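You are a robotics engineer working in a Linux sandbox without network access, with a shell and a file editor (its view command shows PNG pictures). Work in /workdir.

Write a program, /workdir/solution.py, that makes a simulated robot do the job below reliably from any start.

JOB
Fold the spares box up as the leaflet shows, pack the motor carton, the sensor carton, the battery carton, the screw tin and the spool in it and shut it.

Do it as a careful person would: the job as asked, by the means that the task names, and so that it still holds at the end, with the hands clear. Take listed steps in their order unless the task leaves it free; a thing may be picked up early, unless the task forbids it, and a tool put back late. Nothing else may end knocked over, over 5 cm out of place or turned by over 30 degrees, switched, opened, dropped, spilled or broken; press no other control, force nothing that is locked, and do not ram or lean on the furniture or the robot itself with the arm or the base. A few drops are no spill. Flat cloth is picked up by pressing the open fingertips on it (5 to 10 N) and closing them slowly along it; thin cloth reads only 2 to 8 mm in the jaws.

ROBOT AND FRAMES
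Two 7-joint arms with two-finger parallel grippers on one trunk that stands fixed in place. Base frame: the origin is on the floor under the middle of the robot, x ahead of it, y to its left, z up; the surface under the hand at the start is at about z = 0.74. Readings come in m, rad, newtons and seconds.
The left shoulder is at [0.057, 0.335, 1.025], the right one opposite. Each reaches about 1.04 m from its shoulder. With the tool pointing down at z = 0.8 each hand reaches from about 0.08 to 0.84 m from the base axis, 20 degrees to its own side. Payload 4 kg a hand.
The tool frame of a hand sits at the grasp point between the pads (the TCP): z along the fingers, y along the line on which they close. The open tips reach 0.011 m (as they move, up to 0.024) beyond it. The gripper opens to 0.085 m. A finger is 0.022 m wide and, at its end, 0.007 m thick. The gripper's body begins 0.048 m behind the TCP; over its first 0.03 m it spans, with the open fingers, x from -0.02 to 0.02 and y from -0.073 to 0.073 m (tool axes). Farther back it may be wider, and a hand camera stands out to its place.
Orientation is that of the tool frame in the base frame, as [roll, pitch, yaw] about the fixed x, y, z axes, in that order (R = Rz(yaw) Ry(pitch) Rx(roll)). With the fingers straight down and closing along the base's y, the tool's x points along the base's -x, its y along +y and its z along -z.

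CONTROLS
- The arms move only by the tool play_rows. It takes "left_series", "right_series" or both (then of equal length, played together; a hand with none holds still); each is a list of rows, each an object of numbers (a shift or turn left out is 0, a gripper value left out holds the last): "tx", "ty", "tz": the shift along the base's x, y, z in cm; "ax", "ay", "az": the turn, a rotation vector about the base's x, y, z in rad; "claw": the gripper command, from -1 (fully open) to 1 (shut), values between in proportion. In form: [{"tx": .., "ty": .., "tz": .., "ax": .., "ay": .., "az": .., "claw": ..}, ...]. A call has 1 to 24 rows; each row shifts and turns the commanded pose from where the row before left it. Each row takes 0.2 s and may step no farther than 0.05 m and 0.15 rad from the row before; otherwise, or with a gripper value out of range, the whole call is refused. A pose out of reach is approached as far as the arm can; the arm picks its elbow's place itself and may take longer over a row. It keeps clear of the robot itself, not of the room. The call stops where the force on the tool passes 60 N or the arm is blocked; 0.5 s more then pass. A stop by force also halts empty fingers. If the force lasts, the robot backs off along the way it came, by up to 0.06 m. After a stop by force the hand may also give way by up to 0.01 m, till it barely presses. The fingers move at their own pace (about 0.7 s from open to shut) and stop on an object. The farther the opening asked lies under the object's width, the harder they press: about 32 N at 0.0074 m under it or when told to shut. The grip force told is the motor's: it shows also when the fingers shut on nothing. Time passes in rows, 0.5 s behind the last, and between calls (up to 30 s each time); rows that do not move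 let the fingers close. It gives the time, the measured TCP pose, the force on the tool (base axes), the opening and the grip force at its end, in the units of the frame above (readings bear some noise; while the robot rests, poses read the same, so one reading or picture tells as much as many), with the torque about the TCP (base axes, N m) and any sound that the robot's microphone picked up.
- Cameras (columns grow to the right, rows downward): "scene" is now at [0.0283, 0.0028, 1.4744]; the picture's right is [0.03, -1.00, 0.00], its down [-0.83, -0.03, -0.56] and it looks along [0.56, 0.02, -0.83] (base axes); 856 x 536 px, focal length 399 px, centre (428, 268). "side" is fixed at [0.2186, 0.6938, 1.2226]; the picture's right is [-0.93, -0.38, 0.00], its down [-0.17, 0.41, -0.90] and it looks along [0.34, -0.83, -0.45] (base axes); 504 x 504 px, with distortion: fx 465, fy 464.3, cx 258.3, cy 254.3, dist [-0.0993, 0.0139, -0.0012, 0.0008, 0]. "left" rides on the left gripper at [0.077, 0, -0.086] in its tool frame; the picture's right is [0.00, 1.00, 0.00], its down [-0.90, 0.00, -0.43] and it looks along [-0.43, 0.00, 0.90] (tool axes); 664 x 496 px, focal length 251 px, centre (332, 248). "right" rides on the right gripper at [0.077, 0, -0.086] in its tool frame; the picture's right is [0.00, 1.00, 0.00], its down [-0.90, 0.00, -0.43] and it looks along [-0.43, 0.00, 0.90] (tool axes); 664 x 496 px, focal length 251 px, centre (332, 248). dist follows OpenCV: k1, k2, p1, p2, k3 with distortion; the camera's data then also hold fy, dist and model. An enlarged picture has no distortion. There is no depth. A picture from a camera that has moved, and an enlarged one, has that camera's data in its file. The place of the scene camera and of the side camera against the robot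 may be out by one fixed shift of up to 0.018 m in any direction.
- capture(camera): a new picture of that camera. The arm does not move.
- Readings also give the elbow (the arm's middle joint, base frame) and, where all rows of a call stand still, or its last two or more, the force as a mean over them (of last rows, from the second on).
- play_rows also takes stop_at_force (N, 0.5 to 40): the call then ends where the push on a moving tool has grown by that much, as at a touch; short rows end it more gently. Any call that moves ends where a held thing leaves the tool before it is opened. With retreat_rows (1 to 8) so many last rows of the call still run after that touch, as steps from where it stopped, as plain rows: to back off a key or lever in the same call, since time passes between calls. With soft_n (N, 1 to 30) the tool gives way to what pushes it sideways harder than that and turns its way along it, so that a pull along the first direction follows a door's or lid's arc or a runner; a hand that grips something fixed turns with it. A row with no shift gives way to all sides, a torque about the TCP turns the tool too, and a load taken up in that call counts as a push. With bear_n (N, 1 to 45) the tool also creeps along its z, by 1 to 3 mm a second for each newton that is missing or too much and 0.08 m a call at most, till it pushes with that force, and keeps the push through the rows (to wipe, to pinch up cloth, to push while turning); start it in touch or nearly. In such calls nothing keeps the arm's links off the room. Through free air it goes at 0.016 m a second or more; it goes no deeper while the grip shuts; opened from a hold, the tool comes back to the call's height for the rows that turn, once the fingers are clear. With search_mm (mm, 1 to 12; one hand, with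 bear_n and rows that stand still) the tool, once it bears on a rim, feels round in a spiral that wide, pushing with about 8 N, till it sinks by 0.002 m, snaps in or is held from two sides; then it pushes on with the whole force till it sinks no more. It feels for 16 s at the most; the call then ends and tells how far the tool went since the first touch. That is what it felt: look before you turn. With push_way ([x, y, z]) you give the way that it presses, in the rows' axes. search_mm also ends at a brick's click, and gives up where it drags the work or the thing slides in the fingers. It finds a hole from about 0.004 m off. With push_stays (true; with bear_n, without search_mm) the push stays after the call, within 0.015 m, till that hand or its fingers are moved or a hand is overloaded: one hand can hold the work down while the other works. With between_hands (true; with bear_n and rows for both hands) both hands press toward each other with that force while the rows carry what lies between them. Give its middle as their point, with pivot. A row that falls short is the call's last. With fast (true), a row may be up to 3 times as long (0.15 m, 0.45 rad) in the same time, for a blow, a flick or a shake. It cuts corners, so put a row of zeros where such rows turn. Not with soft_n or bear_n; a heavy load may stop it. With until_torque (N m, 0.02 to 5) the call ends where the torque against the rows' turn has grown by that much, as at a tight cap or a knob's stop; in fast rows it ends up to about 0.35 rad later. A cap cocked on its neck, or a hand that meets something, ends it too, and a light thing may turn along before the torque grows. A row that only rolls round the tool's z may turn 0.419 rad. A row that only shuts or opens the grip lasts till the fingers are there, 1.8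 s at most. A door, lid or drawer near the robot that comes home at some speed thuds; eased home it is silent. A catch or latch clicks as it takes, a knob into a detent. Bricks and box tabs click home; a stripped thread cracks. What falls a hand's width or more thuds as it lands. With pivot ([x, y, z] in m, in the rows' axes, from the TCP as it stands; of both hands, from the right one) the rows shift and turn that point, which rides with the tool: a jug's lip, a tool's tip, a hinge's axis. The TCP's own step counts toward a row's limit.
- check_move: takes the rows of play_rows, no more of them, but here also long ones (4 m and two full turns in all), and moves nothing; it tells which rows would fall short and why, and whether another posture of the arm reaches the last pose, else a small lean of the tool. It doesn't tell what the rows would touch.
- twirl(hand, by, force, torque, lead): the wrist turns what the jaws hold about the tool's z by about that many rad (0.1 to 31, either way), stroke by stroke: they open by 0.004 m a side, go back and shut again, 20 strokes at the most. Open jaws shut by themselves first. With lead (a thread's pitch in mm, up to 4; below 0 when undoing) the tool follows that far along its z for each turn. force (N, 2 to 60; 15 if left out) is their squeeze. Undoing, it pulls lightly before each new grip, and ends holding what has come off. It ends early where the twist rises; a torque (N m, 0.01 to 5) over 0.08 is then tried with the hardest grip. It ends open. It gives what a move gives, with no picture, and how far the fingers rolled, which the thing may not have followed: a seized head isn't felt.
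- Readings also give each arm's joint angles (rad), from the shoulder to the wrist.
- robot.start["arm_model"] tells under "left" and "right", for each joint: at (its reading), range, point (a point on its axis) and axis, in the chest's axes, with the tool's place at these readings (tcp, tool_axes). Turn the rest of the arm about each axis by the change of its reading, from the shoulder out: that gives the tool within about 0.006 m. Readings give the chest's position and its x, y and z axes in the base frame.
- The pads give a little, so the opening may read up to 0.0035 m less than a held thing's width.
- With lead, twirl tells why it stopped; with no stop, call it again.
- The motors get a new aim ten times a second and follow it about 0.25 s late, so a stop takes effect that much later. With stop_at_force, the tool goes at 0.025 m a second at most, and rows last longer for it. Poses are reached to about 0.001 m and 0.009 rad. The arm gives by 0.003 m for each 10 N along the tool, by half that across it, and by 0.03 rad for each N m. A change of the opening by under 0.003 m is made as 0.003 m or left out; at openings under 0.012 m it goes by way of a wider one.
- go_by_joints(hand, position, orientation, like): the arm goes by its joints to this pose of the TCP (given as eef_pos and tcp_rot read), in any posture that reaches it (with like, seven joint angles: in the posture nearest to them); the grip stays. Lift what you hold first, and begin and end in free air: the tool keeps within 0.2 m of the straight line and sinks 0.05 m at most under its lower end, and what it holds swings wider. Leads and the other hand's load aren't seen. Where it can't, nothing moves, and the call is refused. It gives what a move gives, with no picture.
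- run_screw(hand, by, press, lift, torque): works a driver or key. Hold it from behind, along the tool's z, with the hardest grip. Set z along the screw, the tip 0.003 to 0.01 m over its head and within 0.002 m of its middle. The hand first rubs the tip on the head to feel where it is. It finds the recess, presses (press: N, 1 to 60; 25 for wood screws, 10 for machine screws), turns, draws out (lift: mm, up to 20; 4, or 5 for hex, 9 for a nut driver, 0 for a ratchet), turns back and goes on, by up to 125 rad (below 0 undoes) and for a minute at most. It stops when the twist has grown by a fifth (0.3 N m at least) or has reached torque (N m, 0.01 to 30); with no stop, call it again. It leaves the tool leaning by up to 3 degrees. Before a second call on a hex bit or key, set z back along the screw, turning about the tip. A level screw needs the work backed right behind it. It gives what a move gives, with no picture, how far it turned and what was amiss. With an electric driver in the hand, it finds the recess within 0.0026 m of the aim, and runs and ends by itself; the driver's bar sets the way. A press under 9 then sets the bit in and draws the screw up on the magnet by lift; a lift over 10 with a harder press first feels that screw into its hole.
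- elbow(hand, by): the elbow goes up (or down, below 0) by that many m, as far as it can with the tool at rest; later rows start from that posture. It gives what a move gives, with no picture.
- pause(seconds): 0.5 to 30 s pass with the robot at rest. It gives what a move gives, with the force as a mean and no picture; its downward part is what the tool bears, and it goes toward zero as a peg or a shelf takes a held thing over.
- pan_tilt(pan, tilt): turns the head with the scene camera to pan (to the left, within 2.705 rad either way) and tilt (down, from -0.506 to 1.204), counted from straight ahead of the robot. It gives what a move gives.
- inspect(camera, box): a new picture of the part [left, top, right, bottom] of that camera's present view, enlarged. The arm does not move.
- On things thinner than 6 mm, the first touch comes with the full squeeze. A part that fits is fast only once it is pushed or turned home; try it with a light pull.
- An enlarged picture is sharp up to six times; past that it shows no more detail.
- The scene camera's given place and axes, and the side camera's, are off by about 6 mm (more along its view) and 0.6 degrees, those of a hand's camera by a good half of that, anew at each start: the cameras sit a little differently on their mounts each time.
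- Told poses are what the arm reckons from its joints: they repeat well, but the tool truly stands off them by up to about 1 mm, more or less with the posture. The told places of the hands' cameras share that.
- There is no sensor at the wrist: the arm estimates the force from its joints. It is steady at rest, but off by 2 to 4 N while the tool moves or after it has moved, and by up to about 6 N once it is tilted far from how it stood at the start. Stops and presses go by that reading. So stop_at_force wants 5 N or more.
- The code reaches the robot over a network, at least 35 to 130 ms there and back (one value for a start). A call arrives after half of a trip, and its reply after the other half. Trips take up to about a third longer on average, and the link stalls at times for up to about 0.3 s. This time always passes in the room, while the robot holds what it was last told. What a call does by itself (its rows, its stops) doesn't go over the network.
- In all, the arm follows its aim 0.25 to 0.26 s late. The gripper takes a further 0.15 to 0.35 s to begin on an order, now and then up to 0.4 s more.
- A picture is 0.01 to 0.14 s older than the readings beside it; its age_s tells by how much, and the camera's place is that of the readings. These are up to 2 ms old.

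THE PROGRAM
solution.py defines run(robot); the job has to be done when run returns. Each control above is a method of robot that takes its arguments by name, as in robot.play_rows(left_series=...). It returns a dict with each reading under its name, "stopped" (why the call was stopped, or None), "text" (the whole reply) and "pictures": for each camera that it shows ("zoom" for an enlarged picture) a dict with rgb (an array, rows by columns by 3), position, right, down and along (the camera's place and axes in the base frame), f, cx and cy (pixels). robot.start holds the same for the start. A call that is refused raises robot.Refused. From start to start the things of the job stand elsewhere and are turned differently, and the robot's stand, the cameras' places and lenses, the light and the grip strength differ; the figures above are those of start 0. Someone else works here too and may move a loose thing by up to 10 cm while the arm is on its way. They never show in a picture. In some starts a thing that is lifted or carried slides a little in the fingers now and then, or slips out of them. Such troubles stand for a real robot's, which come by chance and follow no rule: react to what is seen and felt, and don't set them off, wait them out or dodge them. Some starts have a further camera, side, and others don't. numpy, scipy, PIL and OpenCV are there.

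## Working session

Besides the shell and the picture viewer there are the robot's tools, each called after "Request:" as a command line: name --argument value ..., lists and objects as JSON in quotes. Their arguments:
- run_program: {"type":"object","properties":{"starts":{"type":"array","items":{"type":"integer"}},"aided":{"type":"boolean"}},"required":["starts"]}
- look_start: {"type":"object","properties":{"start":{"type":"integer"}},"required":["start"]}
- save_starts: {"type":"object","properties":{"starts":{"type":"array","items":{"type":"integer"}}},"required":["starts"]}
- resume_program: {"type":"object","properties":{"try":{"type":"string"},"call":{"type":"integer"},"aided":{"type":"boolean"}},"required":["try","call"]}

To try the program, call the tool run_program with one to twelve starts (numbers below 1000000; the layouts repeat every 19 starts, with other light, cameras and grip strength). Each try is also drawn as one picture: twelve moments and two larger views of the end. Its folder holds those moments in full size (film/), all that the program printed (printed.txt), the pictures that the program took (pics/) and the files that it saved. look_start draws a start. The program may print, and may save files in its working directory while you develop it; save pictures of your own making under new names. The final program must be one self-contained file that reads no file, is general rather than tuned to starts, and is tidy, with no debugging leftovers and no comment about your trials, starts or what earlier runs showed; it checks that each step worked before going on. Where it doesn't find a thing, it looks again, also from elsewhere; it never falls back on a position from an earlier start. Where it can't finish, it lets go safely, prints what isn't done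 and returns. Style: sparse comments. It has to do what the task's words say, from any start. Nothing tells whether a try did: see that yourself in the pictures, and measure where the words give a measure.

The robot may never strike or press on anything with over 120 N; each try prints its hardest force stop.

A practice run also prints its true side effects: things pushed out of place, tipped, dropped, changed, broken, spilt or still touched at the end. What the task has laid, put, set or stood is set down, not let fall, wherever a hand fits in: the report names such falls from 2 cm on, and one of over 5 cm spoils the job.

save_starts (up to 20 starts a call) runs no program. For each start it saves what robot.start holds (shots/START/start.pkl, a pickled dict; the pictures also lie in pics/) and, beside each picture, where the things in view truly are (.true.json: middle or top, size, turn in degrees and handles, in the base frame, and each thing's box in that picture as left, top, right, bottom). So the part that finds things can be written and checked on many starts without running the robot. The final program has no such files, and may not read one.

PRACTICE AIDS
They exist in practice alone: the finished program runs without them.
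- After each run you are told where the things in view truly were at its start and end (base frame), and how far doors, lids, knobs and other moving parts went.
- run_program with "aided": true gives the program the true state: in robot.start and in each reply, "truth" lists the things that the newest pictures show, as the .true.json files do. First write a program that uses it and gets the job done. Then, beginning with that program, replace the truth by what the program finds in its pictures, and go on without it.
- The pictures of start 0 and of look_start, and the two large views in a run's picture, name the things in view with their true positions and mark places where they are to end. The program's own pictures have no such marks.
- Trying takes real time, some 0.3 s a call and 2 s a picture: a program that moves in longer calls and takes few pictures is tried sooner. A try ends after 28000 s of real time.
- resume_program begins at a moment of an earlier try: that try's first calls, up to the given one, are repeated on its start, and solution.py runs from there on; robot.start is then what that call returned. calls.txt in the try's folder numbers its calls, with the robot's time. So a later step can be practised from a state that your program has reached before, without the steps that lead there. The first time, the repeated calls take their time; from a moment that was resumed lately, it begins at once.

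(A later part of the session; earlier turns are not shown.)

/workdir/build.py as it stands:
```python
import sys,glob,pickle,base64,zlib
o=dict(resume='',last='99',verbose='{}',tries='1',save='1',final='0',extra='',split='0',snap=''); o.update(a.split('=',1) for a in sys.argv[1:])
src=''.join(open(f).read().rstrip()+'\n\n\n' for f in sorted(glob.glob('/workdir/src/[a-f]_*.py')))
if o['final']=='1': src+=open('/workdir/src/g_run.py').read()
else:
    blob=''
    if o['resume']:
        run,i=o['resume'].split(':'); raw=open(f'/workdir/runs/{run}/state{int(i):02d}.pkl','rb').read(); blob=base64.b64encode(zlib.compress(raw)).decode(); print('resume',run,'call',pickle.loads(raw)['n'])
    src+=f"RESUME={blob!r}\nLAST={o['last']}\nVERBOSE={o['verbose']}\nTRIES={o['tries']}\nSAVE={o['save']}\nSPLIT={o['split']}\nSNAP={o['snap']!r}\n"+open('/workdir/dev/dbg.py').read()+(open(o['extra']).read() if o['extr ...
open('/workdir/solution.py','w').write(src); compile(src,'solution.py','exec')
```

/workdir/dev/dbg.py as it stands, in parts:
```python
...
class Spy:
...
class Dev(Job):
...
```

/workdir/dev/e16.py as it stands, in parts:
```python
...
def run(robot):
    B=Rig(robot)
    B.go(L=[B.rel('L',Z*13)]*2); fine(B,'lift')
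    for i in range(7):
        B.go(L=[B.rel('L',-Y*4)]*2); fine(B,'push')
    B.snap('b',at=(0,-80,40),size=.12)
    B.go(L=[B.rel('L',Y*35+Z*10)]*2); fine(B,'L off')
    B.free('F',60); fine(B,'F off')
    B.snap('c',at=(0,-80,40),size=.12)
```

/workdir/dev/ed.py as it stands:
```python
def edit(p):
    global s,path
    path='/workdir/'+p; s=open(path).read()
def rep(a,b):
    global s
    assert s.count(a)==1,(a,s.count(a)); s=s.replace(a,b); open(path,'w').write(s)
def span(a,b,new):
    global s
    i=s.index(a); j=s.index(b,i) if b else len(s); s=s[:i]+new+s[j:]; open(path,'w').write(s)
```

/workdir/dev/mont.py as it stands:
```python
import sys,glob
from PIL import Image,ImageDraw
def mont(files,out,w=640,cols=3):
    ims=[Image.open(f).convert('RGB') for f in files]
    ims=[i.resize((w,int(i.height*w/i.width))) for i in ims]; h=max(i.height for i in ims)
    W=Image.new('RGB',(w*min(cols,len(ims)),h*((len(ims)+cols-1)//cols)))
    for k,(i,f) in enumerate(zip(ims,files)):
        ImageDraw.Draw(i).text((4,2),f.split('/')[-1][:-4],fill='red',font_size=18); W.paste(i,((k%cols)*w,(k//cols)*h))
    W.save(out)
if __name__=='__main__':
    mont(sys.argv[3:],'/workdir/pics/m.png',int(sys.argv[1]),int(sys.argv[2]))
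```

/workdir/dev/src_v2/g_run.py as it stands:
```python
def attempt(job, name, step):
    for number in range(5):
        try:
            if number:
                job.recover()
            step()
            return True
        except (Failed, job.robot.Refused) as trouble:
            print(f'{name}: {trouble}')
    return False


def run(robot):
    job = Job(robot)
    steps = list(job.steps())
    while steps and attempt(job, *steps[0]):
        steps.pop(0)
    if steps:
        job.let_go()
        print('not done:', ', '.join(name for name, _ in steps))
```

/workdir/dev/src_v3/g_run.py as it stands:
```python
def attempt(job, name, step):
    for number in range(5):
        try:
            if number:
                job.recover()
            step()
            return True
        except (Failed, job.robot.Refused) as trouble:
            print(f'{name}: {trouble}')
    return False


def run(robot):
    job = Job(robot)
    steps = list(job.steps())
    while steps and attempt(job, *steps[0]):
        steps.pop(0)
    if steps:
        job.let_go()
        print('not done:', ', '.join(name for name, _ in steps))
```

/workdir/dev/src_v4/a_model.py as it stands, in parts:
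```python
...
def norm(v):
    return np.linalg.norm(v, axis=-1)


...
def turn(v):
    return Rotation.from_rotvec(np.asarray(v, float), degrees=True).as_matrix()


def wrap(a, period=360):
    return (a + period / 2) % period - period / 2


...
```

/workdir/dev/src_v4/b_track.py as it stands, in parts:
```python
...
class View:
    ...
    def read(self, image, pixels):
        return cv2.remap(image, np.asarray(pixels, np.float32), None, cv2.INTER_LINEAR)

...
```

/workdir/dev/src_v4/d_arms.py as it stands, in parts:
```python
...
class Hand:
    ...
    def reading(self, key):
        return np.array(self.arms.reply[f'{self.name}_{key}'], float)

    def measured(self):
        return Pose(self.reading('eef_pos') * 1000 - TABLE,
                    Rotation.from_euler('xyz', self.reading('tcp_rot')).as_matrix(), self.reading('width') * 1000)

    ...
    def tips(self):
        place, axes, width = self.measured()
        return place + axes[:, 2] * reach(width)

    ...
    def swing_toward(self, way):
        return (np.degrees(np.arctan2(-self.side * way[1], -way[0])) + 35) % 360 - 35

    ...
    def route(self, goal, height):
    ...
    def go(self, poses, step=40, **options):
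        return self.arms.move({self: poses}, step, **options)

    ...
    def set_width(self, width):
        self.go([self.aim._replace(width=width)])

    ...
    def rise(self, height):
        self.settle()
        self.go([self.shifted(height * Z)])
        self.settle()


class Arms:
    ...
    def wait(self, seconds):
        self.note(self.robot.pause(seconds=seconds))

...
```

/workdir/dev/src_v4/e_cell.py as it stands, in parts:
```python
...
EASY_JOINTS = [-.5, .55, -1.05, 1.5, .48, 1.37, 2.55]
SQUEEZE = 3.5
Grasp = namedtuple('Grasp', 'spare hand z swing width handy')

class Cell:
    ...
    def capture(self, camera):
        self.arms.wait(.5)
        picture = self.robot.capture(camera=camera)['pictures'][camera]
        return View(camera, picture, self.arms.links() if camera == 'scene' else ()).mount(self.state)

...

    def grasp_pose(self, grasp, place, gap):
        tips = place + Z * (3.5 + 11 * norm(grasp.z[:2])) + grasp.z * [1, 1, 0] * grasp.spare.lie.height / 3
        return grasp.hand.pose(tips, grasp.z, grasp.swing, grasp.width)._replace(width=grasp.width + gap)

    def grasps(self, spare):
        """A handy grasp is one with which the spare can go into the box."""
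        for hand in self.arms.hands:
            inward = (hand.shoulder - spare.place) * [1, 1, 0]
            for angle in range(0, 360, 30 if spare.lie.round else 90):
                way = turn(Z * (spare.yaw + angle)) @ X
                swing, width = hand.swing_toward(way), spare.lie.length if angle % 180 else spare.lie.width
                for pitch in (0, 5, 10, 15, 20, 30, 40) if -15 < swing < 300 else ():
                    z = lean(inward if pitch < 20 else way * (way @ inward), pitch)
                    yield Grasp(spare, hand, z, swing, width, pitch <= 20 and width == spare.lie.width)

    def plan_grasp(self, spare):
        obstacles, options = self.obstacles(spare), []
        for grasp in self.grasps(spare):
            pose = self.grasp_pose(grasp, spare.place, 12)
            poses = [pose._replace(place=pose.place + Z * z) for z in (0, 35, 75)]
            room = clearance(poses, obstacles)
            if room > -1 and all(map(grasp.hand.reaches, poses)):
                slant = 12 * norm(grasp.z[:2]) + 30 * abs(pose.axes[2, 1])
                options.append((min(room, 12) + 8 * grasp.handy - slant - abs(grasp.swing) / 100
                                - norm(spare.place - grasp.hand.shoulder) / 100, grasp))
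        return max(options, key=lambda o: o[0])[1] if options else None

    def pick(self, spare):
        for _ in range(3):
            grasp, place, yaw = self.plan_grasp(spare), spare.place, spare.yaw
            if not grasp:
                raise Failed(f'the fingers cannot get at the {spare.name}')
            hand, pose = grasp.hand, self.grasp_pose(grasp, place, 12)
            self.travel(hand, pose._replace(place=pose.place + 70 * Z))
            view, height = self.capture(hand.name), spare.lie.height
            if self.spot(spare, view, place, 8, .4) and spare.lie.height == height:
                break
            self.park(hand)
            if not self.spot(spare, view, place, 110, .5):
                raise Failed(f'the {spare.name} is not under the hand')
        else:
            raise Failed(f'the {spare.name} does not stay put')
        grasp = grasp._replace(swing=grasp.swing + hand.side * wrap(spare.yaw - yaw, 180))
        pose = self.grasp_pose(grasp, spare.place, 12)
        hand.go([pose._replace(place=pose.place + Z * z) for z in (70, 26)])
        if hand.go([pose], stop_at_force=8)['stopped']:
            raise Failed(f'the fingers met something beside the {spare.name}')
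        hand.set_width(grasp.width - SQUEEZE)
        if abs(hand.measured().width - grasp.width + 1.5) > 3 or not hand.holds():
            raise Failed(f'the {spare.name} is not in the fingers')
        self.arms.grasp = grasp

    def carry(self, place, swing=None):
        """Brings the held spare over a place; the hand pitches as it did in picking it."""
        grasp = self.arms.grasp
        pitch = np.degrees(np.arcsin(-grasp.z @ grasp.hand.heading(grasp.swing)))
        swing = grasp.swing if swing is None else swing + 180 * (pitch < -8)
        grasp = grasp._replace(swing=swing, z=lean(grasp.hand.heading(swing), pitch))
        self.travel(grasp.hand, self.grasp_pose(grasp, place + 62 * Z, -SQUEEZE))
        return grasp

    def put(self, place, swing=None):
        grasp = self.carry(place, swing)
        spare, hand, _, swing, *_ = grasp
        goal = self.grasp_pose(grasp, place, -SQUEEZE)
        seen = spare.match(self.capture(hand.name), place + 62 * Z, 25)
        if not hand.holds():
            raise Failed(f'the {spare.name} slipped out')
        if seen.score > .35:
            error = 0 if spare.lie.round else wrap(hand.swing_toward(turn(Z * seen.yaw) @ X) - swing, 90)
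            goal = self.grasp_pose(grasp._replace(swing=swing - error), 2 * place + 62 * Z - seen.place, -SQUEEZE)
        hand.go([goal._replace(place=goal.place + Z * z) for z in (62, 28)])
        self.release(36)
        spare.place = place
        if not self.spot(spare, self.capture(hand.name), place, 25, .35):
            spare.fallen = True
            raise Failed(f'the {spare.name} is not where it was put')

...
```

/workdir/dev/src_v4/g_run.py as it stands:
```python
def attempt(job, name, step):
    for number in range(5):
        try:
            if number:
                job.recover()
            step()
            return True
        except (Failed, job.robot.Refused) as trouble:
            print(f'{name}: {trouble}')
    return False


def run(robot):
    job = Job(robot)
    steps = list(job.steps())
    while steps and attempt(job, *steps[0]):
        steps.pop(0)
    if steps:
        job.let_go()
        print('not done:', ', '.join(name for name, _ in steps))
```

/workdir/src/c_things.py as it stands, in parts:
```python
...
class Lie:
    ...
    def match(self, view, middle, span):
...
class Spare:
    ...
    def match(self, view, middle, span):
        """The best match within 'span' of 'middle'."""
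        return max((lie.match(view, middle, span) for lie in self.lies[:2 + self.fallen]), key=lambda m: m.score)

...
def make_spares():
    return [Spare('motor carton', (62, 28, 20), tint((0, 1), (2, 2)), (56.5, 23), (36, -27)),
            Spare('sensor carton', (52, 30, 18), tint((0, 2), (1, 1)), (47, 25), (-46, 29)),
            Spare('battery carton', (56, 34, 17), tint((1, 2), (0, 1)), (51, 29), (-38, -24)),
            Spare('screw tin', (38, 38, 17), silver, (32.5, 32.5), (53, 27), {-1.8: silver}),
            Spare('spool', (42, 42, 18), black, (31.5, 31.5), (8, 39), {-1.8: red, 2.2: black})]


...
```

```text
truly, at the start (base frame, m): spares box middle [0.446, -0.009, 0.741], turned 172.0 degrees; motor carton middle [0.658, 0.243, 0.75], turned -3.0 degrees; spares box inside top [0.445, -0.011, 0.743], turned 172.0 degrees; sensor carton middle [0.623, 0.163, 0.749], turned -125.0 degrees; battery carton middle [0.655, 0.059, 0.748], turned -53.0 degrees; screw tin middle [0.656, -0.207, 0.748], turned -53.0 degrees; spool middle [0.638, -0.111, 0.749], turned -71.0 degrees; spares box left lid wing middle [0.523, -0.221, 0.741], turned to 0.0 degrees (shut 90.0, open 0.0); alcohol bottle middle [0.453, -0.358, 0.786], turned -90.0 degrees; glue remover bottle middle [0.515, -0.358, 0.777], turned -90.0 degrees; contact cleaner bottle middle [0.575, -0.358, 0.79], turned -90.0 degrees; spares box lid middle [0.419, -0.204, 0.741], turned to 0.0 degrees (shut 90.0, open 0.0); spares box left back ear middle [0.546, -0.124, 0.741], turned to 0.0 degrees (shut 90.0, open 0.0); spares box inner wall middle [0.467, 0.144, 0.741], turned to 0.0 degrees (shut 90.0, open 0.0); spares box lid flap middle [0.406, -0.294, 0.741], turned to 0.0 degrees (shut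 90.0, open 0.0); spares box wall top middle [0.463, 0.118, 0.741], turned to -0.0 degrees (shut 90.0, open 0.0)
truly, at the end (base frame, m): spares box middle [0.453, 0.078, 0.741], turned -177.0 degrees; motor carton middle [0.416, 0.103, 0.753], turned 3.0 degrees; spares box inside top [0.453, 0.076, 0.743], turned -177.0 degrees; sensor carton middle [0.501, 0.051, 0.752], turned -177.0 degrees; battery carton middle [0.491, 0.103, 0.751], turned -177.0 degrees; screw tin middle [0.401, 0.048, 0.751], turned -51.0 degrees; spool middle [0.448, 0.038, 0.752], turned -74.0 degrees; alcohol bottle middle [0.453, -0.358, 0.786], turned -90.0 degrees; flux bottle middle [0.392, -0.358, 0.772], turned -90.0 degrees; lens fluid bottle middle [0.335, -0.358, 0.781], turned -90.0 degrees; glue remover bottle middle [0.515, -0.358, 0.777], turned -90.0 degrees; cleaning caddy middle [0.42, -0.55, 0.754], turned -90.0 degrees; contact cleaner bottle middle [0.575, -0.358, 0.79], turned -90.0 degrees; main controller module middle [0.575, 0.547, 0.746], turned -90.0 degrees; spares box wall top middle [0.449, 0.151, 0.79], turned to 90.5 degrees (shut 90.0, open 0.0); blue cloth middle [0.609, -0.549, 0.75], its own corners [[0.547, -0.411, 0.741], [0.546, -0.697, 0.741], [0.689, -0.688, 0.741], [0.66, -0.397, 0.743]], 45% lying open
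truly, parts that move: spares box left lid wing turns from 90 (shut) to 0 (open) degrees: 0 at the start, 0 to 166.8 on the way, 99.6 at the end; spares box lid turns from 90 (shut) to 0 (open) degrees: 0 at the start, -0.7 to 92.2 on the way, 92.2 at the end; spares box left back ear turns from 90 (shut) to 0 (open) degrees: 0 at the start, -12 to 149.2 on the way, 89.4 at the end; spares box inner wall turns from 90 (shut) to 0 (open) degrees: 0 at the start, 0 to 123.6 on the way, 88.7 at the end; spares box lid flap turns from 90 (shut) to 0 (open) degrees: 0 at the start, 0 to 108.5 on the way, 87.3 at the end; spares box wall top turns from 90 (shut) to 0 (open) degrees: -0 at the start, -0 to 94.4 on the way, 90.5 at the end; spares box right side turns from 90 (shut) to 0 (open) degrees: 0 at the start, 0 to 145.2 on the way, 89.7 at the end; spares box right front ear turns from 90 (shut) to 0 (open) degrees: -0 at the start, -25.2 to 149.6 on the way, 89.6 at the end

start 354: the program ran to its end; ended at 955 s after 461 calls; force stops 0; side effects: none; picture: runs/080_start354/film.png
truly, at the start (base frame, m): spares box middle [0.431, -0.111, 0.741], turned -169.0 degrees; motor carton middle [0.636, 0.09, 0.75], turned 80.0 degrees; spares box inside top [0.431, -0.112, 0.743], turned -169.0 degrees; sensor carton middle [0.502, 0.135, 0.749], turned -91.0 degrees; battery carton middle [0.673, -0.168, 0.748], turned -94.0 degrees; screw tin middle [0.626, -0.261, 0.748], turned -158.0 degrees; spool middle [0.636, -0.082, 0.749], turned 170.0 degrees; contact cleaner bottle middle [0.525, -0.458, 0.79], turned -90.0 degrees; glue remover bottle middle [0.465, -0.458, 0.777], turned -90.0 degrees; spares box lid middle [0.467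, -0.304, 0.741], turned to 0.0 degrees (shut 90.0, open 0.0); alcohol bottle middle [0.403, -0.458, 0.786], turned -90.0 degrees; spares box lid flap middle [0.484, -0.393, 0.741], turned to 0.0 degrees (shut 90.0, open 0.0); spares box left lid wing middle [0.571, -0.287, 0.741], turned to 0.0 degrees (shut 90.0, open 0.0); spares box right lid wing middle [0.364, -0.326, 0.741], turned to 0.0 degrees (shut 90.0, open 0.0); spares box back wall middle [0.449, -0.21, 0.741], turned to -0.0 degrees (shut 90.0, open 0.0); flux bottle middle [0.342, -0.458, 0.772], turned -90.0 degrees
truly, at the end (base frame, m): spares box middle [0.435, 0.07, 0.741], turned -177.0 degrees; motor carton middle [0.399, 0.096, 0.753], turned 2.0 degrees; spares box inside top [0.435, 0.069, 0.743], turned -177.0 degrees; sensor carton middle [0.483, 0.044, 0.752], turned -178.0 degrees; battery carton middle [0.471, 0.096, 0.751], turned 3.0 degrees; screw tin middle [0.383, 0.041, 0.751], turned -155.0 degrees; spool middle [0.429, 0.03, 0.752], turned -158.0 degrees; alcohol bottle middle [0.403, -0.458, 0.786], turned -90.0 degrees; glue remover bottle middle [0.465, -0.458, 0.777], turned -90.0 degrees; flux bottle middle [0.342, -0.458, 0.772], turned -90.0 degrees; contact cleaner bottle middle [0.525, -0.458, 0.79], turned -90.0 degrees; lens fluid bottle middle [0.285, -0.458, 0.781], turned -90.0 degrees; main controller module middle [0.525, 0.447, 0.746], turned -90.0 degrees; motor driver module middle [0.587, 0.46, 0.75], turned -90.0 degrees; cleaning caddy middle [0.37, -0.65, 0.754], turned -90.0 degrees; spares box wall top middle [0.432, 0.144, 0.79], turned to 90.2 degrees (shut 90.0, open 0.0)
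truly, parts that move: spares box lid turns from 90 (shut) to 0 (open) degrees: 0 at the start, -0.7 to 92.5 on the way, 92.5 at the end; spares box lid flap turns from 90 (shut) to 0 (open) degrees: 0 at the start, 0 to 107.3 on the way, 87 at the end; spares box left lid wing turns from 90 (shut) to 0 (open) degrees: 0 at the start, 0 to 165.7 on the way, 98.9 at the end; spares box right lid wing turns from 90 (shut) to 0 (open) degrees: 0 at the start, 0 to 167.2 on the way, 100 at the end; spares box back wall turns from 90 (shut) to 0 (open) degrees: -0 at the start, -0.1 to 90.5 on the way, 87.4 at the end; spares box wall top turns from 90 (shut) to 0 (open) degrees: -0 at the start, -0 to 95 on the way, 90.2 at the end; spares box inner wall turns from 90 (shut) to 0 (open) degrees: 0 at the start, 0 to 125.7 on the way, 88.9 at the end; spares box front wall turns from 90 (shut) to 0 (open) degrees: -0 at the start, -0 to 91.6 on the way, 89.4 at the end
pack the battery carton: stopped in row 4 (right hand): the held thing left the tool; the commanded pose is now the measured one

start 360: the program ran to its end; ended at 947 s after 443 calls; force stops 0; side effects: none; picture: runs/080_start360/film.png
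truly, at the start (base frame, m): spares box middle [0.45, 0.047, 0.741], turned 162.0 degrees; motor carton middle [0.642, 0.218, 0.75], turned -108.0 degrees; spares box inside top [0.45, 0.045, 0.743], turned 162.0 degrees; sensor carton middle [0.671, 0.129, 0.749], turned 74.0 degrees; battery carton middle [0.641, -0.077, 0.748], turned -85.0 degrees; screw tin middle [0.645, 0.025, 0.748], turned 77.0 degrees; spool middle [0.56, -0.218, 0.749], turned -102.0 degrees; spares box inner wall middle [0.499, 0.194, 0.741], turned to 0.0 degrees (shut 90.0, open 0.0); spares box wall top middle [0.49, 0.169, 0.741], turned to -0.0 degrees (shut 90.0, open 0.0); spares box front wall middle [0.482, 0.143, 0.741], turned to -0.0 degrees (shut 90.0, open 0.0); spares box left front ear middle [0.592, 0.108, 0.741], turned to -0.0 degrees (shut 90.0, open 0.0); spares box right front ear middle [0.373, 0.18, 0.741], turned to -0.0 degrees (shut 90.0, open 0.0); spares box left side middle [0.56, 0.011, 0.741], turned to 0.0 degrees (shut 90.0, open 0.0); spares box lid middle [0.389, -0.14, 0.741], turned to 0.0 degrees (shut 90.0, open 0.0); spares box left lid wing middle [0.488, -0.175, 0.741], turned to 0.0 degrees (shut 90.0, open 0.0); spares box right side middle [0.341, 0.083, 0.741], turned to 0.0 degrees (shut 90.0, open 0.0)
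truly, at the end (base frame, m): spares box middle [0.427, 0.064, 0.741], turned -180.0 degrees; motor carton middle [0.393, 0.091, 0.753], turned -180.0 degrees; spares box inside top [0.427, 0.062, 0.743], turned -180.0 degrees; sensor carton middle [0.474, 0.035, 0.752], turned 0.0 degrees; battery carton middle [0.466, 0.088, 0.751], turned 0.0 degrees; screw tin middle [0.645, 0.031, 0.748], turned 79.0 degrees; spool middle [0.56, -0.218, 0.749], turned -102.0 degrees; alcohol bottle middle [0.403, -0.358, 0.786], turned -90.0 degrees; glue remover bottle middle [0.465, -0.358, 0.777], turned -90.0 degrees; flux bottle middle [0.342, -0.358, 0.772], turned -90.0 degrees; contact cleaner bottle middle [0.525, -0.358, 0.79], turned -90.0 degrees; lens fluid bottle middle [0.285, -0.358, 0.781], turned -90.0 degrees; cleaning caddy middle [0.37, -0.55, 0.754], turned -90.0 degrees; spares box lid flap middle [0.429, -0.158, 0.882], turned to 58.4 degrees (shut 90.0, open 0.0); main controller module middle [0.525, 0.547, 0.746], turned -90.0 degrees; blue cloth middle [0.558, -0.549, 0.75], its own corners [[0.496, -0.411, 0.741], [0.496, -0.697, 0.741], [0.639, -0.688, 0.741], [0.61, -0.397, 0.743]], 45% lying open
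truly, parts that move: spares box inner wall turns from 90 (shut) to 0 (open) degrees: 0 at the start, 0 to 124.5 on the way, 90.4 at the end; spares box wall top turns from 90 (shut) to 0 (open) degrees: -0 at the start, -0 to 92.3 on the way, 88.8 at the end; spares box front wall turns from 90 (shut) to 0 (open) degrees: -0 at the start, -0.1 to 91.2 on the way, 89.4 at the end; spares box left front ear turns from 90 (shut) to 0 (open) degrees: -0 at the start, -13.3 to 148 on the way, 89.6 at the end; spares box right front ear turns from 90 (shut) to 0 (open) degrees: -0 at the start, -24.3 to 148.8 on the way, 89.6 at the end; spares box left side turns from 90 (shut) to 0 (open) degrees: 0 at the start, 0 to 140.9 on the way, 89.4 at the end; spares box lid turns from 90 (shut) to 0 (open) degrees: 0 at the start, -0.6 to 2.6 on the way, -0.6 at the end; spares box left lid wing turns from 90 (shut) to 0 (open) degrees: 0 at the start, 0 to 168.4 on the way, 100.8 at the end
pack the screw tin: the screw tin is not in the fingers
pack the screw tin: the screw tin is not in the fingers
pack the screw tin: the screw tin is not in the fingers
pack the screw tin: the screw tin is not in the fingers
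pack the screw tin: the screw tin is not in the fingers
not done: pack the screw tin, pack the spool, check the contents, shut the lid
```

```bash
cd /workdir; tail -62 runs/080_start360/calls.txt | awk '{printf "%s:%.1f%s ", $1, $2-p, substr($4,1,2); p=$2} END{print ""}'; ls runs/080_start360/pics/*.png | sort -V | tail -16 | xargs -n1 basename | tr '\n' ' '; python3 dev/mont.py 420 3 $(ls runs/080_start360/pics/*{left,right}.png | sort -t/ -k4 -V | tail -3) $(ls runs/080_start342/pics/*{left,right}.png | sort -t/ -k4 -V | tail -3)
```

```text
382:839.7ca 383:4.3pl 384:0.1in 385:0.7in 386:3.4pl 387:1.4pa 388:0.1ca 389:1.3pl 390:1.7pl 391:1.2pl 392:1.3pl 393:1.4pl 394:3.5pl 395:0.1in 396:0.7in 397:0.6in 398:3.5pl 399:1.1pa 400:0.1ca 401:1.3pl 402:1.7pl 403:5.7pl 404:1.3pl 405:1.2pl 406:3.6pl 407:0.2in 408:0.6in 409:0.6in 410:3.5pl 411:1.3pa 412:0.2ca 413:1.4pl 414:1.7pl 415:5.7pl 416:1.2pl 417:2.0pl 418:3.6pl 419:0.1in 420:0.7in 421:0.6in 422:3.4pl 423:1.1pa 424:0.1ca 425:1.3pl 426:1.7pl 427:5.6pl 428:1.2pl 429:1.3pl 430:4.2pl 431:0.1in 432:0.7in 433:0.7in 434:3.4pl 435:1.2pa 436:0.1ca 437:1.4pl 438:1.7pl 439:5.7pl 440:1.2pl 441:1.3pl 442:3.5pl 443:1.2pl 
443_zoom.png 444_zoom.png 445_zoom.png 448_left.png 455_zoom.png 456_zoom.png 457_zoom.png 460_left.png 468_zoom.png 469_zoom.png 470_zoom.png 473_left.png 480_zoom.png 481_zoom.png 482_zoom.png 485_left.png 
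```

View /workdir/pics/m.png

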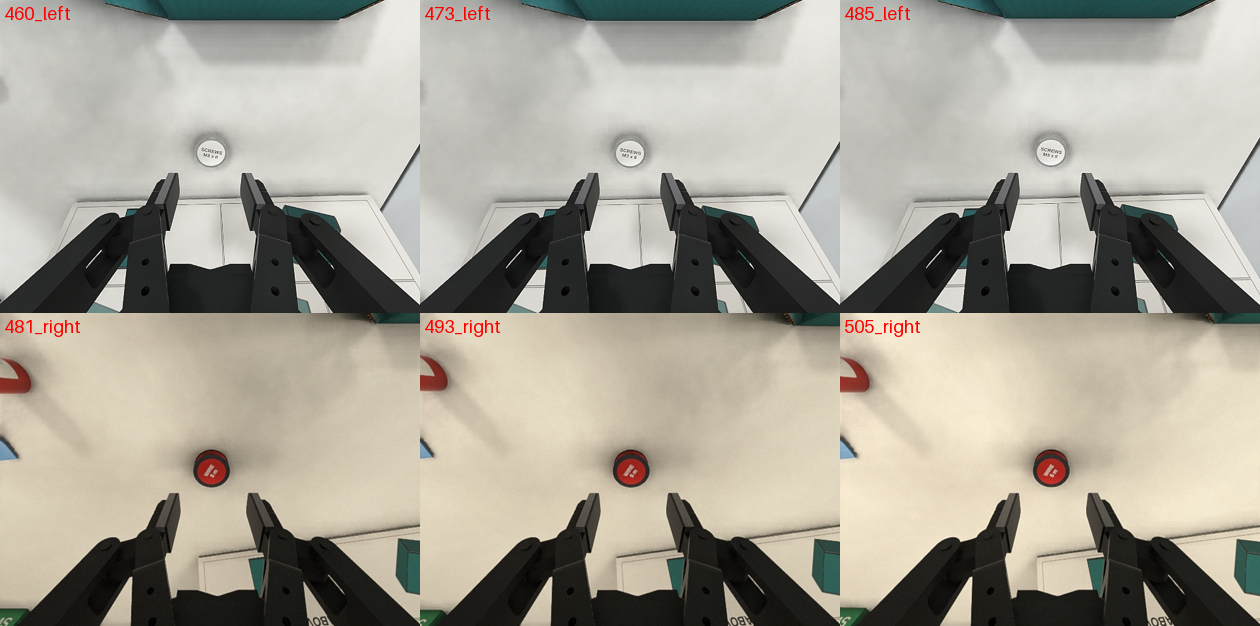

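```bash
cd /workdir && cat > dev/x_grip.py <<'E'
def run(robot):
    arms=Arms(robot); h=min(arms.hands,key=lambda h:h.tips()[2]); w0=h.measured().width
    W=38 if w0<52 else 42
    def say(k): r=arms.reply; print(k,'t=%.1f w=%.1f f=%.1f'%(r['t'],h.measured().width,h.reading('finger_force')),h.reading('force').round(),'tips',h.tips().round(1),[l[:150] for l in r['text'].split('\n') if not re.match(r'(t|left_|right_|chest|head)',l)])
    say('start')
    for w in (W-3.5,W+6,W-3.5,W+6,W+12,W-3.5,W+6,W+12,W-5,W+6,W+12,W-7,W+6):
        h.set_width(w); say(w)
        if w<W: arms.wait(.5); say('  wait')
E
python3 build.py extra=dev/x_grip.py
```

```text
(no output)
```

Request:
resume_program --try "080_start360" --call 390

```text
start 360: the program ran to its end; ended at 885 s after 18 calls; force stops 0; side effects: none; picture: runs/081_start360/film.png
truly, at the start (base frame, m): spares box middle [0.45, 0.047, 0.741], turned 162.0 degrees; motor carton middle [0.642, 0.218, 0.75], turned -108.0 degrees; spares box inside top [0.45, 0.045, 0.743], turned 162.0 degrees; sensor carton middle [0.671, 0.129, 0.749], turned 74.0 degrees; battery carton middle [0.641, -0.077, 0.748], turned -85.0 degrees; screw tin middle [0.645, 0.025, 0.748], turned 77.0 degrees; spool middle [0.56, -0.218, 0.749], turned -102.0 degrees; spares box inner wall middle [0.499, 0.194, 0.741], turned to 0.0 degrees (shut 90.0, open 0.0); spares box wall top middle [0.49, 0.169, 0.741], turned to -0.0 degrees (shut 90.0, open 0.0); spares box front wall middle [0.482, 0.143, 0.741], turned to -0.0 degrees (shut 90.0, open 0.0); spares box left front ear middle [0.592, 0.108, 0.741], turned to -0.0 degrees (shut 90.0, open 0.0); spares box right front ear middle [0.373, 0.18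, 0.741], turned to -0.0 degrees (shut 90.0, open 0.0); spares box left side middle [0.56, 0.011, 0.741], turned to 0.0 degrees (shut 90.0, open 0.0); spares box lid middle [0.389, -0.14, 0.741], turned to 0.0 degrees (shut 90.0, open 0.0); spares box left lid wing middle [0.488, -0.175, 0.741], turned to 0.0 degrees (shut 90.0, open 0.0); spares box right side middle [0.341, 0.083, 0.741], turned to 0.0 degrees (shut 90.0, open 0.0)
truly, at the end (base frame, m): spares box middle [0.427, 0.064, 0.741], turned -180.0 degrees; motor carton middle [0.393, 0.091, 0.753], turned -180.0 degrees; spares box inside top [0.427, 0.062, 0.743], turned -180.0 degrees; sensor carton middle [0.474, 0.035, 0.752], turned 0.0 degrees; battery carton middle [0.466, 0.088, 0.751], turned 0.0 degrees; screw tin middle [0.645, 0.026, 0.748], turned 78.0 degrees; spool middle [0.56, -0.218, 0.749], turned -102.0 degrees; spares box left side middle [0.519, 0.065, 0.766], turned to 89.4 degrees (shut 90.0, open 0.0); spares box left back ear middle [0.493, -0.011, 0.766], turned to 85.6 degrees (shut 90.0, open 0.0); leaflet middle [0.817, 0.044, 0.873], turned -88.0 degrees; spares box left front ear middle [0.489, 0.138, 0.766], turned to 89.6 degrees (shut 90.0, open 0.0); spares box left lid wing middle [0.512, -0.096, 0.833], turned to 100.8 degrees (shut 90.0, open 0.0); alcohol bottle middle [0.403, -0.358, 0.786], turned -90.0 degrees; spares box back wall middle [0.428, -0.031, 0.757], turned to 39.6 degrees (shut 90.0, open 0.0); glue remover bottle middle [0.465, -0.358, 0.777], turned -90.0 degrees; flux bottle middle [0.342, -0.358, 0.772], turned -90.0 degrees
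truly, parts that move: spares box inner wall turns from 90 (shut) to 0 (open) degrees: 0 at the start, 0 to 124.5 on the way, 90.4 at the end; spares box wall top turns from 90 (shut) to 0 (open) degrees: -0 at the start, -0 to 92.3 on the way, 88.8 at the end; spares box front wall turns from 90 (shut) to 0 (open) degrees: -0 at the start, -0.1 to 91.2 on the way, 89.4 at the end; spares box left front ear turns from 90 (shut) to 0 (open) degrees: -0 at the start, -13.3 to 148 on the way, 89.6 at the end; spares box right front ear turns from 90 (shut) to 0 (open) degrees: -0 at the start, -24.3 to 148.8 on the way, 89.6 at the end; spares box left side turns from 90 (shut) to 0 (open) degrees: 0 at the start, 0 to 140.9 on the way, 89.4 at the end; spares box lid turns from 90 (shut) to 0 (open) degrees: 0 at the start, -0.6 to 2.6 on the way, -0.6 at the end; spares box left lid wing turns from 90 (shut) to 0 (open) degrees: 0 at the start, 0 to 168.4 on the way, 100.8 at the end
start t=852.7 w=50.4 f=0.1 [-0.  0. -2.] tips [644.9  26.4   5.1] ["left joints allow a turn about the tool's z of: [0.873, -5.934]"]
34.5 t=858.3 w=37.1 f=4.8 [-0.  1. -1.] tips [645.2  26.5   4.3] ["left joints allow a turn about the tool's z of: [0.873, -5.934]"]
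  wait t=859.6 w=37.1 f=4.8 [-0.  1. -1.] tips [645.2  26.5   4.3] []
44 t=860.8 w=44.1 f=0.0 [ 0.  1. -2.] tips [645.1  26.5   4.5] ["left joints allow a turn about the tool's z of: [0.873, -5.934]"]
34.5 t=862.1 w=37.1 f=4.3 [ 0.  1. -2.] tips [645.2  26.4   3.8] ["left joints allow a turn about the tool's z of: [0.873, -5.934]"]
  wait t=863.2 w=37.1 f=4.3 [ 0.  1. -2.] tips [645.1  26.5   3.8] []
44 t=864.5 w=44.1 f=0.0 [ 0.  1. -2.] tips [645.1  26.5   4.7] ["left joints allow a turn about the tool's z of: [0.873, -5.934]"]
50 t=865.7 w=50.0 f=0.1 [ 0.  1. -2.] tips [645.2  26.5   5.6] ["left joints allow a turn about the tool's z of: [0.873, -5.934]"]
34.5 t=871.3 w=37.1 f=3.8 [ 0.  1. -2.] tips [645.1  26.4   3.8] ["left joints allow a turn about the tool's z of: [0.873, -5.934]"]
  wait t=872.5 w=37.1 f=4.5 [ 0.  1. -2.] tips [645.1  26.4   3.8] []
44 t=873.7 w=44.1 f=0.0 [ 0.  1. -2.] tips [645.1  26.5   4.7] ["left joints allow a turn about the tool's z of: [0.873, -5.934]"]
50 t=874.9 w=50.0 f=0.0 [ 0.  1. -2.] tips [645.2  26.5   5.6] ["left joints allow a turn about the tool's z of: [0.873, -5.934]"]
33 t=876.8 w=37.1 f=18.4 [ 0.  1. -2.] tips [645.1  26.4   3.9] ["left joints allow a turn about the tool's z of: [0.873, -5.934]"]
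  wait t=877.9 w=37.1 f=19.2 [ 0.  1. -2.] tips [645.1  26.4   3.9] []
44 t=879.5 w=44.4 f=0.0 [ 0.  1. -2.] tips [645.1  26.4   4.8] ["left joints allow a turn about the tool's z of: [0.873, -5.934]"]
50 t=880.7 w=50.4 f=0.0 [ 0.  1. -2.] tips [645.1  26.4   5.8] ["left joints allow a turn about the tool's z of: [0.873, -5.934]"]
31 t=882.7 w=37.1 f=18.9 [ 0.  1. -2.] tips [645.1  26.4   4. ] ["left joints allow a turn about the tool's z of: [0.873, -5.934]"]
  wait t=883.9 w=37.1 f=18.9 [ 0.  1. -2.] tips [645.1  26.4   4. ] []
44 t=885.1 w=44.4 f=0.0 [ 0.  1. -2.] tips [645.1  26.4   4.9] ["left joints allow a turn about the tool's z of: [0.873, -5.934]"]
```

```bash
cd /workdir; cat > dev/x_grip2.py <<'E'
def run(robot):
    robot=Spy(robot); arms=Arms(robot); h=min(arms.hands,key=lambda h:h.tips()[2])
    h.rise(130); robot.capture(camera='scene')
    for s in make_spares():
        t=robot.truth[s.name]; p=np.array(t['centre'])*1000*[1,1,0]; W=s.lie.width; z=3.5+3*(t['centre'][2]-.74-s.lie.height/2000>.002)
        if s.name=='spool': break
        sw=0 if s.lie.round else wrap(h.swing_toward(turn(Z*t['yaw'])@X),180)
        pose=lambda dz:h.pose(p+Z*(z+dz),-Z,sw,W)._replace(width=W+8)
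        h.go(h.route(pose(70),110),48); h.go([pose(26)]); h.go([pose(0)],stop_at_force=8); out=[]
        for q in (3.5,4.5,5,6,7.5):
            t0=arms.reply['t']; h.set_width(W-q); out.append('%.1f: w%.1f f%.1f %.1fs'%(q,h.measured().width-W,h.reading('finger_force'),arms.reply['t']-t0)); h.set_width(W+8)
        print(s.name,*out,sep=' | '); h.rise(100)
E
python3 build.py extra=dev/x_grip2.py
```

```text
(no output)
```

Request:
resume_program --try "080_start360" --call 390 --aided true

```text
start 360: the program ran to its end; ended at 942 s after 58 calls; force stops 0; side effects: none; picture: runs/082_start360/film.png
truly, at the start (base frame, m): spares box middle [0.45, 0.047, 0.741], turned 162.0 degrees; motor carton middle [0.642, 0.218, 0.75], turned -108.0 degrees; spares box inside top [0.45, 0.045, 0.743], turned 162.0 degrees; sensor carton middle [0.671, 0.129, 0.749], turned 74.0 degrees; battery carton middle [0.641, -0.077, 0.748], turned -85.0 degrees; screw tin middle [0.645, 0.025, 0.748], turned 77.0 degrees; spool middle [0.56, -0.218, 0.749], turned -102.0 degrees; spares box inner wall middle [0.499, 0.194, 0.741], turned to 0.0 degrees (shut 90.0, open 0.0); spares box wall top middle [0.49, 0.169, 0.741], turned to -0.0 degrees (shut 90.0, open 0.0); spares box front wall middle [0.482, 0.143, 0.741], turned to -0.0 degrees (shut 90.0, open 0.0); spares box left front ear middle [0.592, 0.108, 0.741], turned to -0.0 degrees (shut 90.0, open 0.0); spares box right front ear middle [0.373, 0.18, 0.741], turned to -0.0 degrees (shut 90.0, open 0.0); spares box left side middle [0.56, 0.011, 0.741], turned to 0.0 degrees (shut 90.0, open 0.0); spares box lid middle [0.389, -0.14, 0.741], turned to 0.0 degrees (shut 90.0, open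 0.0); spares box left lid wing middle [0.488, -0.175, 0.741], turned to 0.0 degrees (shut 90.0, open 0.0); spares box right side middle [0.341, 0.083, 0.741], turned to 0.0 degrees (shut 90.0, open 0.0)
truly, at the end (base frame, m): spares box middle [0.427, 0.064, 0.741], turned -180.0 degrees; motor carton middle [0.391, 0.09, 0.753], turned -180.0 degrees; spares box inside top [0.427, 0.063, 0.743], turned -180.0 degrees; sensor carton middle [0.474, 0.035, 0.752], turned 0.0 degrees; battery carton middle [0.466, 0.088, 0.751], turned 0.0 degrees; screw tin middle [0.645, 0.025, 0.748], turned 78.0 degrees; spool middle [0.56, -0.218, 0.749], turned -102.0 degrees; spares box left side middle [0.519, 0.065, 0.766], turned to 89.4 degrees (shut 90.0, open 0.0); leaflet middle [0.817, 0.044, 0.873], turned -88.0 degrees; spares box left lid wing middle [0.512, -0.096, 0.833], turned to 100.8 degrees (shut 90.0, open 0.0); spares box left back ear middle [0.493, -0.011, 0.766], turned to 85.6 degrees (shut 90.0, open 0.0); alcohol bottle middle [0.403, -0.358, 0.786], turned -90.0 degrees; glue remover bottle middle [0.465, -0.358, 0.777], turned -90.0 degrees; flux bottle middle [0.342, -0.358, 0.772], turned -90.0 degrees; spares box back wall middle [0.428, -0.031, 0.757], turned to 39.6 degrees (shut 90.0, open 0.0); contact cleaner bottle middle [0.525, -0.358, 0.79], turned -90.0 degrees
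truly, parts that move: spares box inner wall turns from 90 (shut) to 0 (open) degrees: 0 at the start, 0 to 90.4 on the way, 90.4 at the end; spares box wall top turns from 90 (shut) to 0 (open) degrees: -0 at the start, -0 to 88.8 on the way, 88.8 at the end; spares box front wall turns from 90 (shut) to 0 (open) degrees: -0 at the start, -0 to 89.4 on the way, 89.4 at the end; spares box left front ear turns from 90 (shut) to 0 (open) degrees: -0 at the start, -0 to -0 on the way, -0 at the end; spares box right front ear turns from 90 (shut) to 0 (open) degrees: -0 at the start, -0 to -0 on the way, -0 at the end; spares box left side turns from 90 (shut) to 0 (open) degrees: 0 at the start, 0 to 89.4 on the way, 89.4 at the end; spares box lid turns from 90 (shut) to 0 (open) degrees: 0 at the start, -0.6 to 0 on the way, -0.6 at the end; spares box left lid wing turns from 90 (shut) to 0 (open) degrees: 0 at the start, 0 to 100.8 on the way, 100.8 at the end
motor carton | 3.5: w-0.4 f6.0 2.0s | 4.5: w-0.4 f9.9 1.3s | 5.0: w-0.4 f9.6 1.3s | 6.0: w-0.4 f11.7 1.2s | 7.5: w-0.4 f15.7 1.3s
sensor carton | 3.5: w-0.3 f5.9 1.2s | 4.5: w-0.3 f7.9 1.4s | 5.0: w-0.3 f9.5 1.2s | 6.0: w-0.3 f11.5 1.3s | 7.5: w-1.0 f15.1 1.2s
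battery carton | 3.5: w-0.1 f6.0 1.1s | 4.5: w-0.1 f18.6 1.9s | 5.0: w-0.1 f19.0 1.7s | 6.0: w-0.1 f19.1 1.8s | 7.5: w-0.1 f18.9 1.8s
screw tin | 3.5: w-0.9 f5.3 5.6s | 4.5: w-0.9 f19.2 2.0s | 5.0: w-0.9 f19.1 2.1s | 6.0: w-0.9 f18.7 2.5s | 7.5: w-0.9 f19.2 1.8s
```

```bash
cd /workdir && cat > /tmp/e5.py <<'E'
exec(open('/workdir/dev/ed.py').read())
edit('src/e_cell.py')
rep("SQUEEZE = 3.5\n","")
span("    def grasp_pose(self, grasp, place, gap):","    def grasps(self, spare):",'''    def grasp_pose(self, grasp, place):
        tips = place + Z * (3.5 + 11 * norm(grasp.z[:2])) + grasp.z * [1, 1, 0] * grasp.spare.lie.height / 3
        width = grasp.hand.aim.width if self.arms.grasp else grasp.width + 12
        return grasp.hand.pose(tips, grasp.z, grasp.swing, grasp.width)._replace(width=width)

''')
rep("""            pose = self.grasp_pose(grasp, spare.place, 12)
            poses =""","""            pose = self.grasp_pose(grasp, spare.place)
            poses =""")
rep("self.grasp_pose(grasp, place, 12)","self.grasp_pose(grasp, place)")
rep("self.grasp_pose(grasp, spare.place, 12)","self.grasp_pose(grasp, spare.place)")
rep("""        hand.set_width(grasp.width - SQUEEZE)
""","""        hand.set_width(grasp.width - 4.5)
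        if hand.reading('finger_force') < 12:
            hand.set_width(grasp.width - 7.5)
""")
rep("place + 62 * Z, -SQUEEZE))","place + 62 * Z))")
rep("self.grasp_pose(grasp, place, -SQUEEZE)","self.grasp_pose(grasp, place)")
rep("seen.place, -SQUEEZE)","seen.place)")
edit('src/g_run.py')
rep("range(5)","range(7)")
E
python3 /tmp/e5.py && grep -n "SQUEEZE\|grasp_pose" src/*.py | cut -c1-150; cat > dev/x_force.py <<'E'
_pick=Dev.pick
def pick(self,spare):
    _pick(self,spare); h=self.arms.grasp.hand; print('grip',spare.name,'%.1f %.1f %.1f N'%(h.aim.width,h.measured().width,h.reading('finger_force')))
Dev.pick=pick
E
python3 build.py resume=057_start31:14 tries=3 extra=dev/x_force.py
```

```text
src/e_cell.py:202:    def grasp_pose(self, grasp, place):
src/e_cell.py:221:            pose = self.grasp_pose(grasp, spare.place)
src/e_cell.py:235:            hand, pose = grasp.hand, self.grasp_pose(grasp, place)
src/e_cell.py:246:        pose = self.grasp_pose(grasp, spare.place)
src/e_cell.py:263:        self.travel(grasp.hand, self.grasp_pose(grasp, place + 62 * Z))
src/e_cell.py:269:        goal = self.grasp_pose(grasp, place)
src/e_cell.py:275:            goal = self.grasp_pose(grasp._replace(swing=swing - error), 2 * place + 62 * Z - seen.place)
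resume 057_start31 call 317
```

Request:
resume_program --try "057_start31" --call 317 --aided true

```text
start 31: the program ran to its end; ended at 927 s after 134 calls; force stops 0; side effects: none; picture: runs/083_start31/film.png
truly, at the start (base frame, m): spares box middle [0.431, -0.111, 0.741], turned -169.0 degrees; motor carton middle [0.636, 0.09, 0.75], turned 80.0 degrees; spares box inside top [0.431, -0.112, 0.743], turned -169.0 degrees; sensor carton middle [0.502, 0.135, 0.749], turned -91.0 degrees; battery carton middle [0.673, -0.168, 0.748], turned -94.0 degrees; screw tin middle [0.626, -0.261, 0.748], turned -158.0 degrees; spool middle [0.636, -0.082, 0.749], turned 170.0 degrees; spares box lid middle [0.467, -0.304, 0.741], turned to 0.0 degrees (shut 90.0, open 0.0); spares box back wall middle [0.449, -0.21, 0.741], turned to -0.0 degrees (shut 90.0, open 0.0); spares box left lid wing middle [0.571, -0.287, 0.741], turned to 0.0 degrees (shut 90.0, open 0.0); spares box right lid wing middle [0.364, -0.326, 0.741], turned to 0.0 degrees (shut 90.0, open 0.0); spares box lid flap middle [0.484, -0.393, 0.741], turned to 0.0 degrees (shut 90.0, open 0.0); contact cleaner bottle middle [0.525, -0.458, 0.79], turned -90.0 degrees; spares box left back ear middle [0.563, -0.188, 0.741], turned to 0.0 degrees (shut 90.0, open 0.0); glue remover bottle middle [0.465, -0.458, 0.777], turned -90.0 degrees; spares box left front ear middle [0.525, 0.011, 0.741], turned to -0.0 degrees (shut 90.0, open 0.0)
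truly, at the end (base frame, m): spares box middle [0.43, 0.056, 0.741], turned 179.0 degrees; motor carton middle [0.393, 0.083, 0.753], turned -1.0 degrees; spares box inside top [0.43, 0.054, 0.743], turned 179.0 degrees; sensor carton middle [0.474, 0.025, 0.752], turned 180.0 degrees; battery carton middle [0.471, 0.078, 0.751], turned -1.0 degrees; screw tin middle [0.378, 0.029, 0.751], turned -159.0 degrees; spool middle [0.424, 0.015, 0.752], turned 169.0 degrees; alcohol bottle middle [0.403, -0.458, 0.786], turned -90.0 degrees; glue remover bottle middle [0.465, -0.458, 0.777], turned -90.0 degrees; flux bottle middle [0.342, -0.458, 0.772], turned -90.0 degrees; contact cleaner bottle middle [0.525, -0.458, 0.79], turned -90.0 degrees; lens fluid bottle middle [0.285, -0.458, 0.781], turned -90.0 degrees; main controller module middle [0.525, 0.447, 0.746], turned -90.0 degrees; motor driver module middle [0.587, 0.46, 0.75], turned -90.0 degrees; cleaning caddy middle [0.37, -0.65, 0.754], turned -90.0 degrees; spares box wall top middle [0.43, 0.129, 0.789], turned to 92.2 degrees (shut 90.0, open 0.0)
truly, parts that move: spares box lid turns from 90 (shut) to 0 (open) degrees: 0 at the start, -1.4 to 92.6 on the way, 92.6 at the end; spares box back wall turns from 90 (shut) to 0 (open) degrees: -0 at the start, -0.1 to 90.5 on the way, 87.4 at the end; spares box left lid wing turns from 90 (shut) to 0 (open) degrees: 0 at the start, 0 to 167.1 on the way, 98 at the end; spares box right lid wing turns from 90 (shut) to 0 (open) degrees: 0 at the start, 0 to 166.8 on the way, 99.7 at the end; spares box lid flap turns from 90 (shut) to 0 (open) degrees: 0 at the start, 0 to 109.2 on the way, 87 at the end; spares box left back ear turns from 90 (shut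) to 0 (open) degrees: 0 at the start, -10.7 to 146 on the way, 89.4 at the end; spares box left front ear turns from 90 (shut) to 0 (open) degrees: -0 at the start, -10.7 to 146.8 on the way, 89.6 at the end; spares box right front ear turns from 90 (shut) to 0 (open) degrees: -0 at the start, -21.4 to 148.7 on the way, 89.6 at the end
grip motor carton 23.5 27.7 16.6 N
grip sensor carton 25.5 29.5 15.4 N
grip battery carton 29.5 33.8 16.9 N
grip screw tin 33.5 38.2 16.8 N
grip spool 37.5 41.0 17.5 N
tight
14:317 15:338 16:359 17:381 18:403 19:425 20:427
END 21 call 451 x=430 y=56 ya=179 li=93 ba=87 wi-=98 wi+=100 fl=87 be-=89 fe-=90 fe+=90 in=87 to=92 fr=89 si+=90 si-=90 be+=89
```

```bash
cd /workdir && python3 build.py final=1 && cp solution.py dev/final_v5.py && rm -rf dev/src_v5 && cp -r src dev/src_v5 && diff dev/final_v4.py solution.py | grep -c '^[<>]'; awk 'length>120' solution.py | wc -l; grep -c "pickle\|truth" solution.py
```

```text
24
0
0
```

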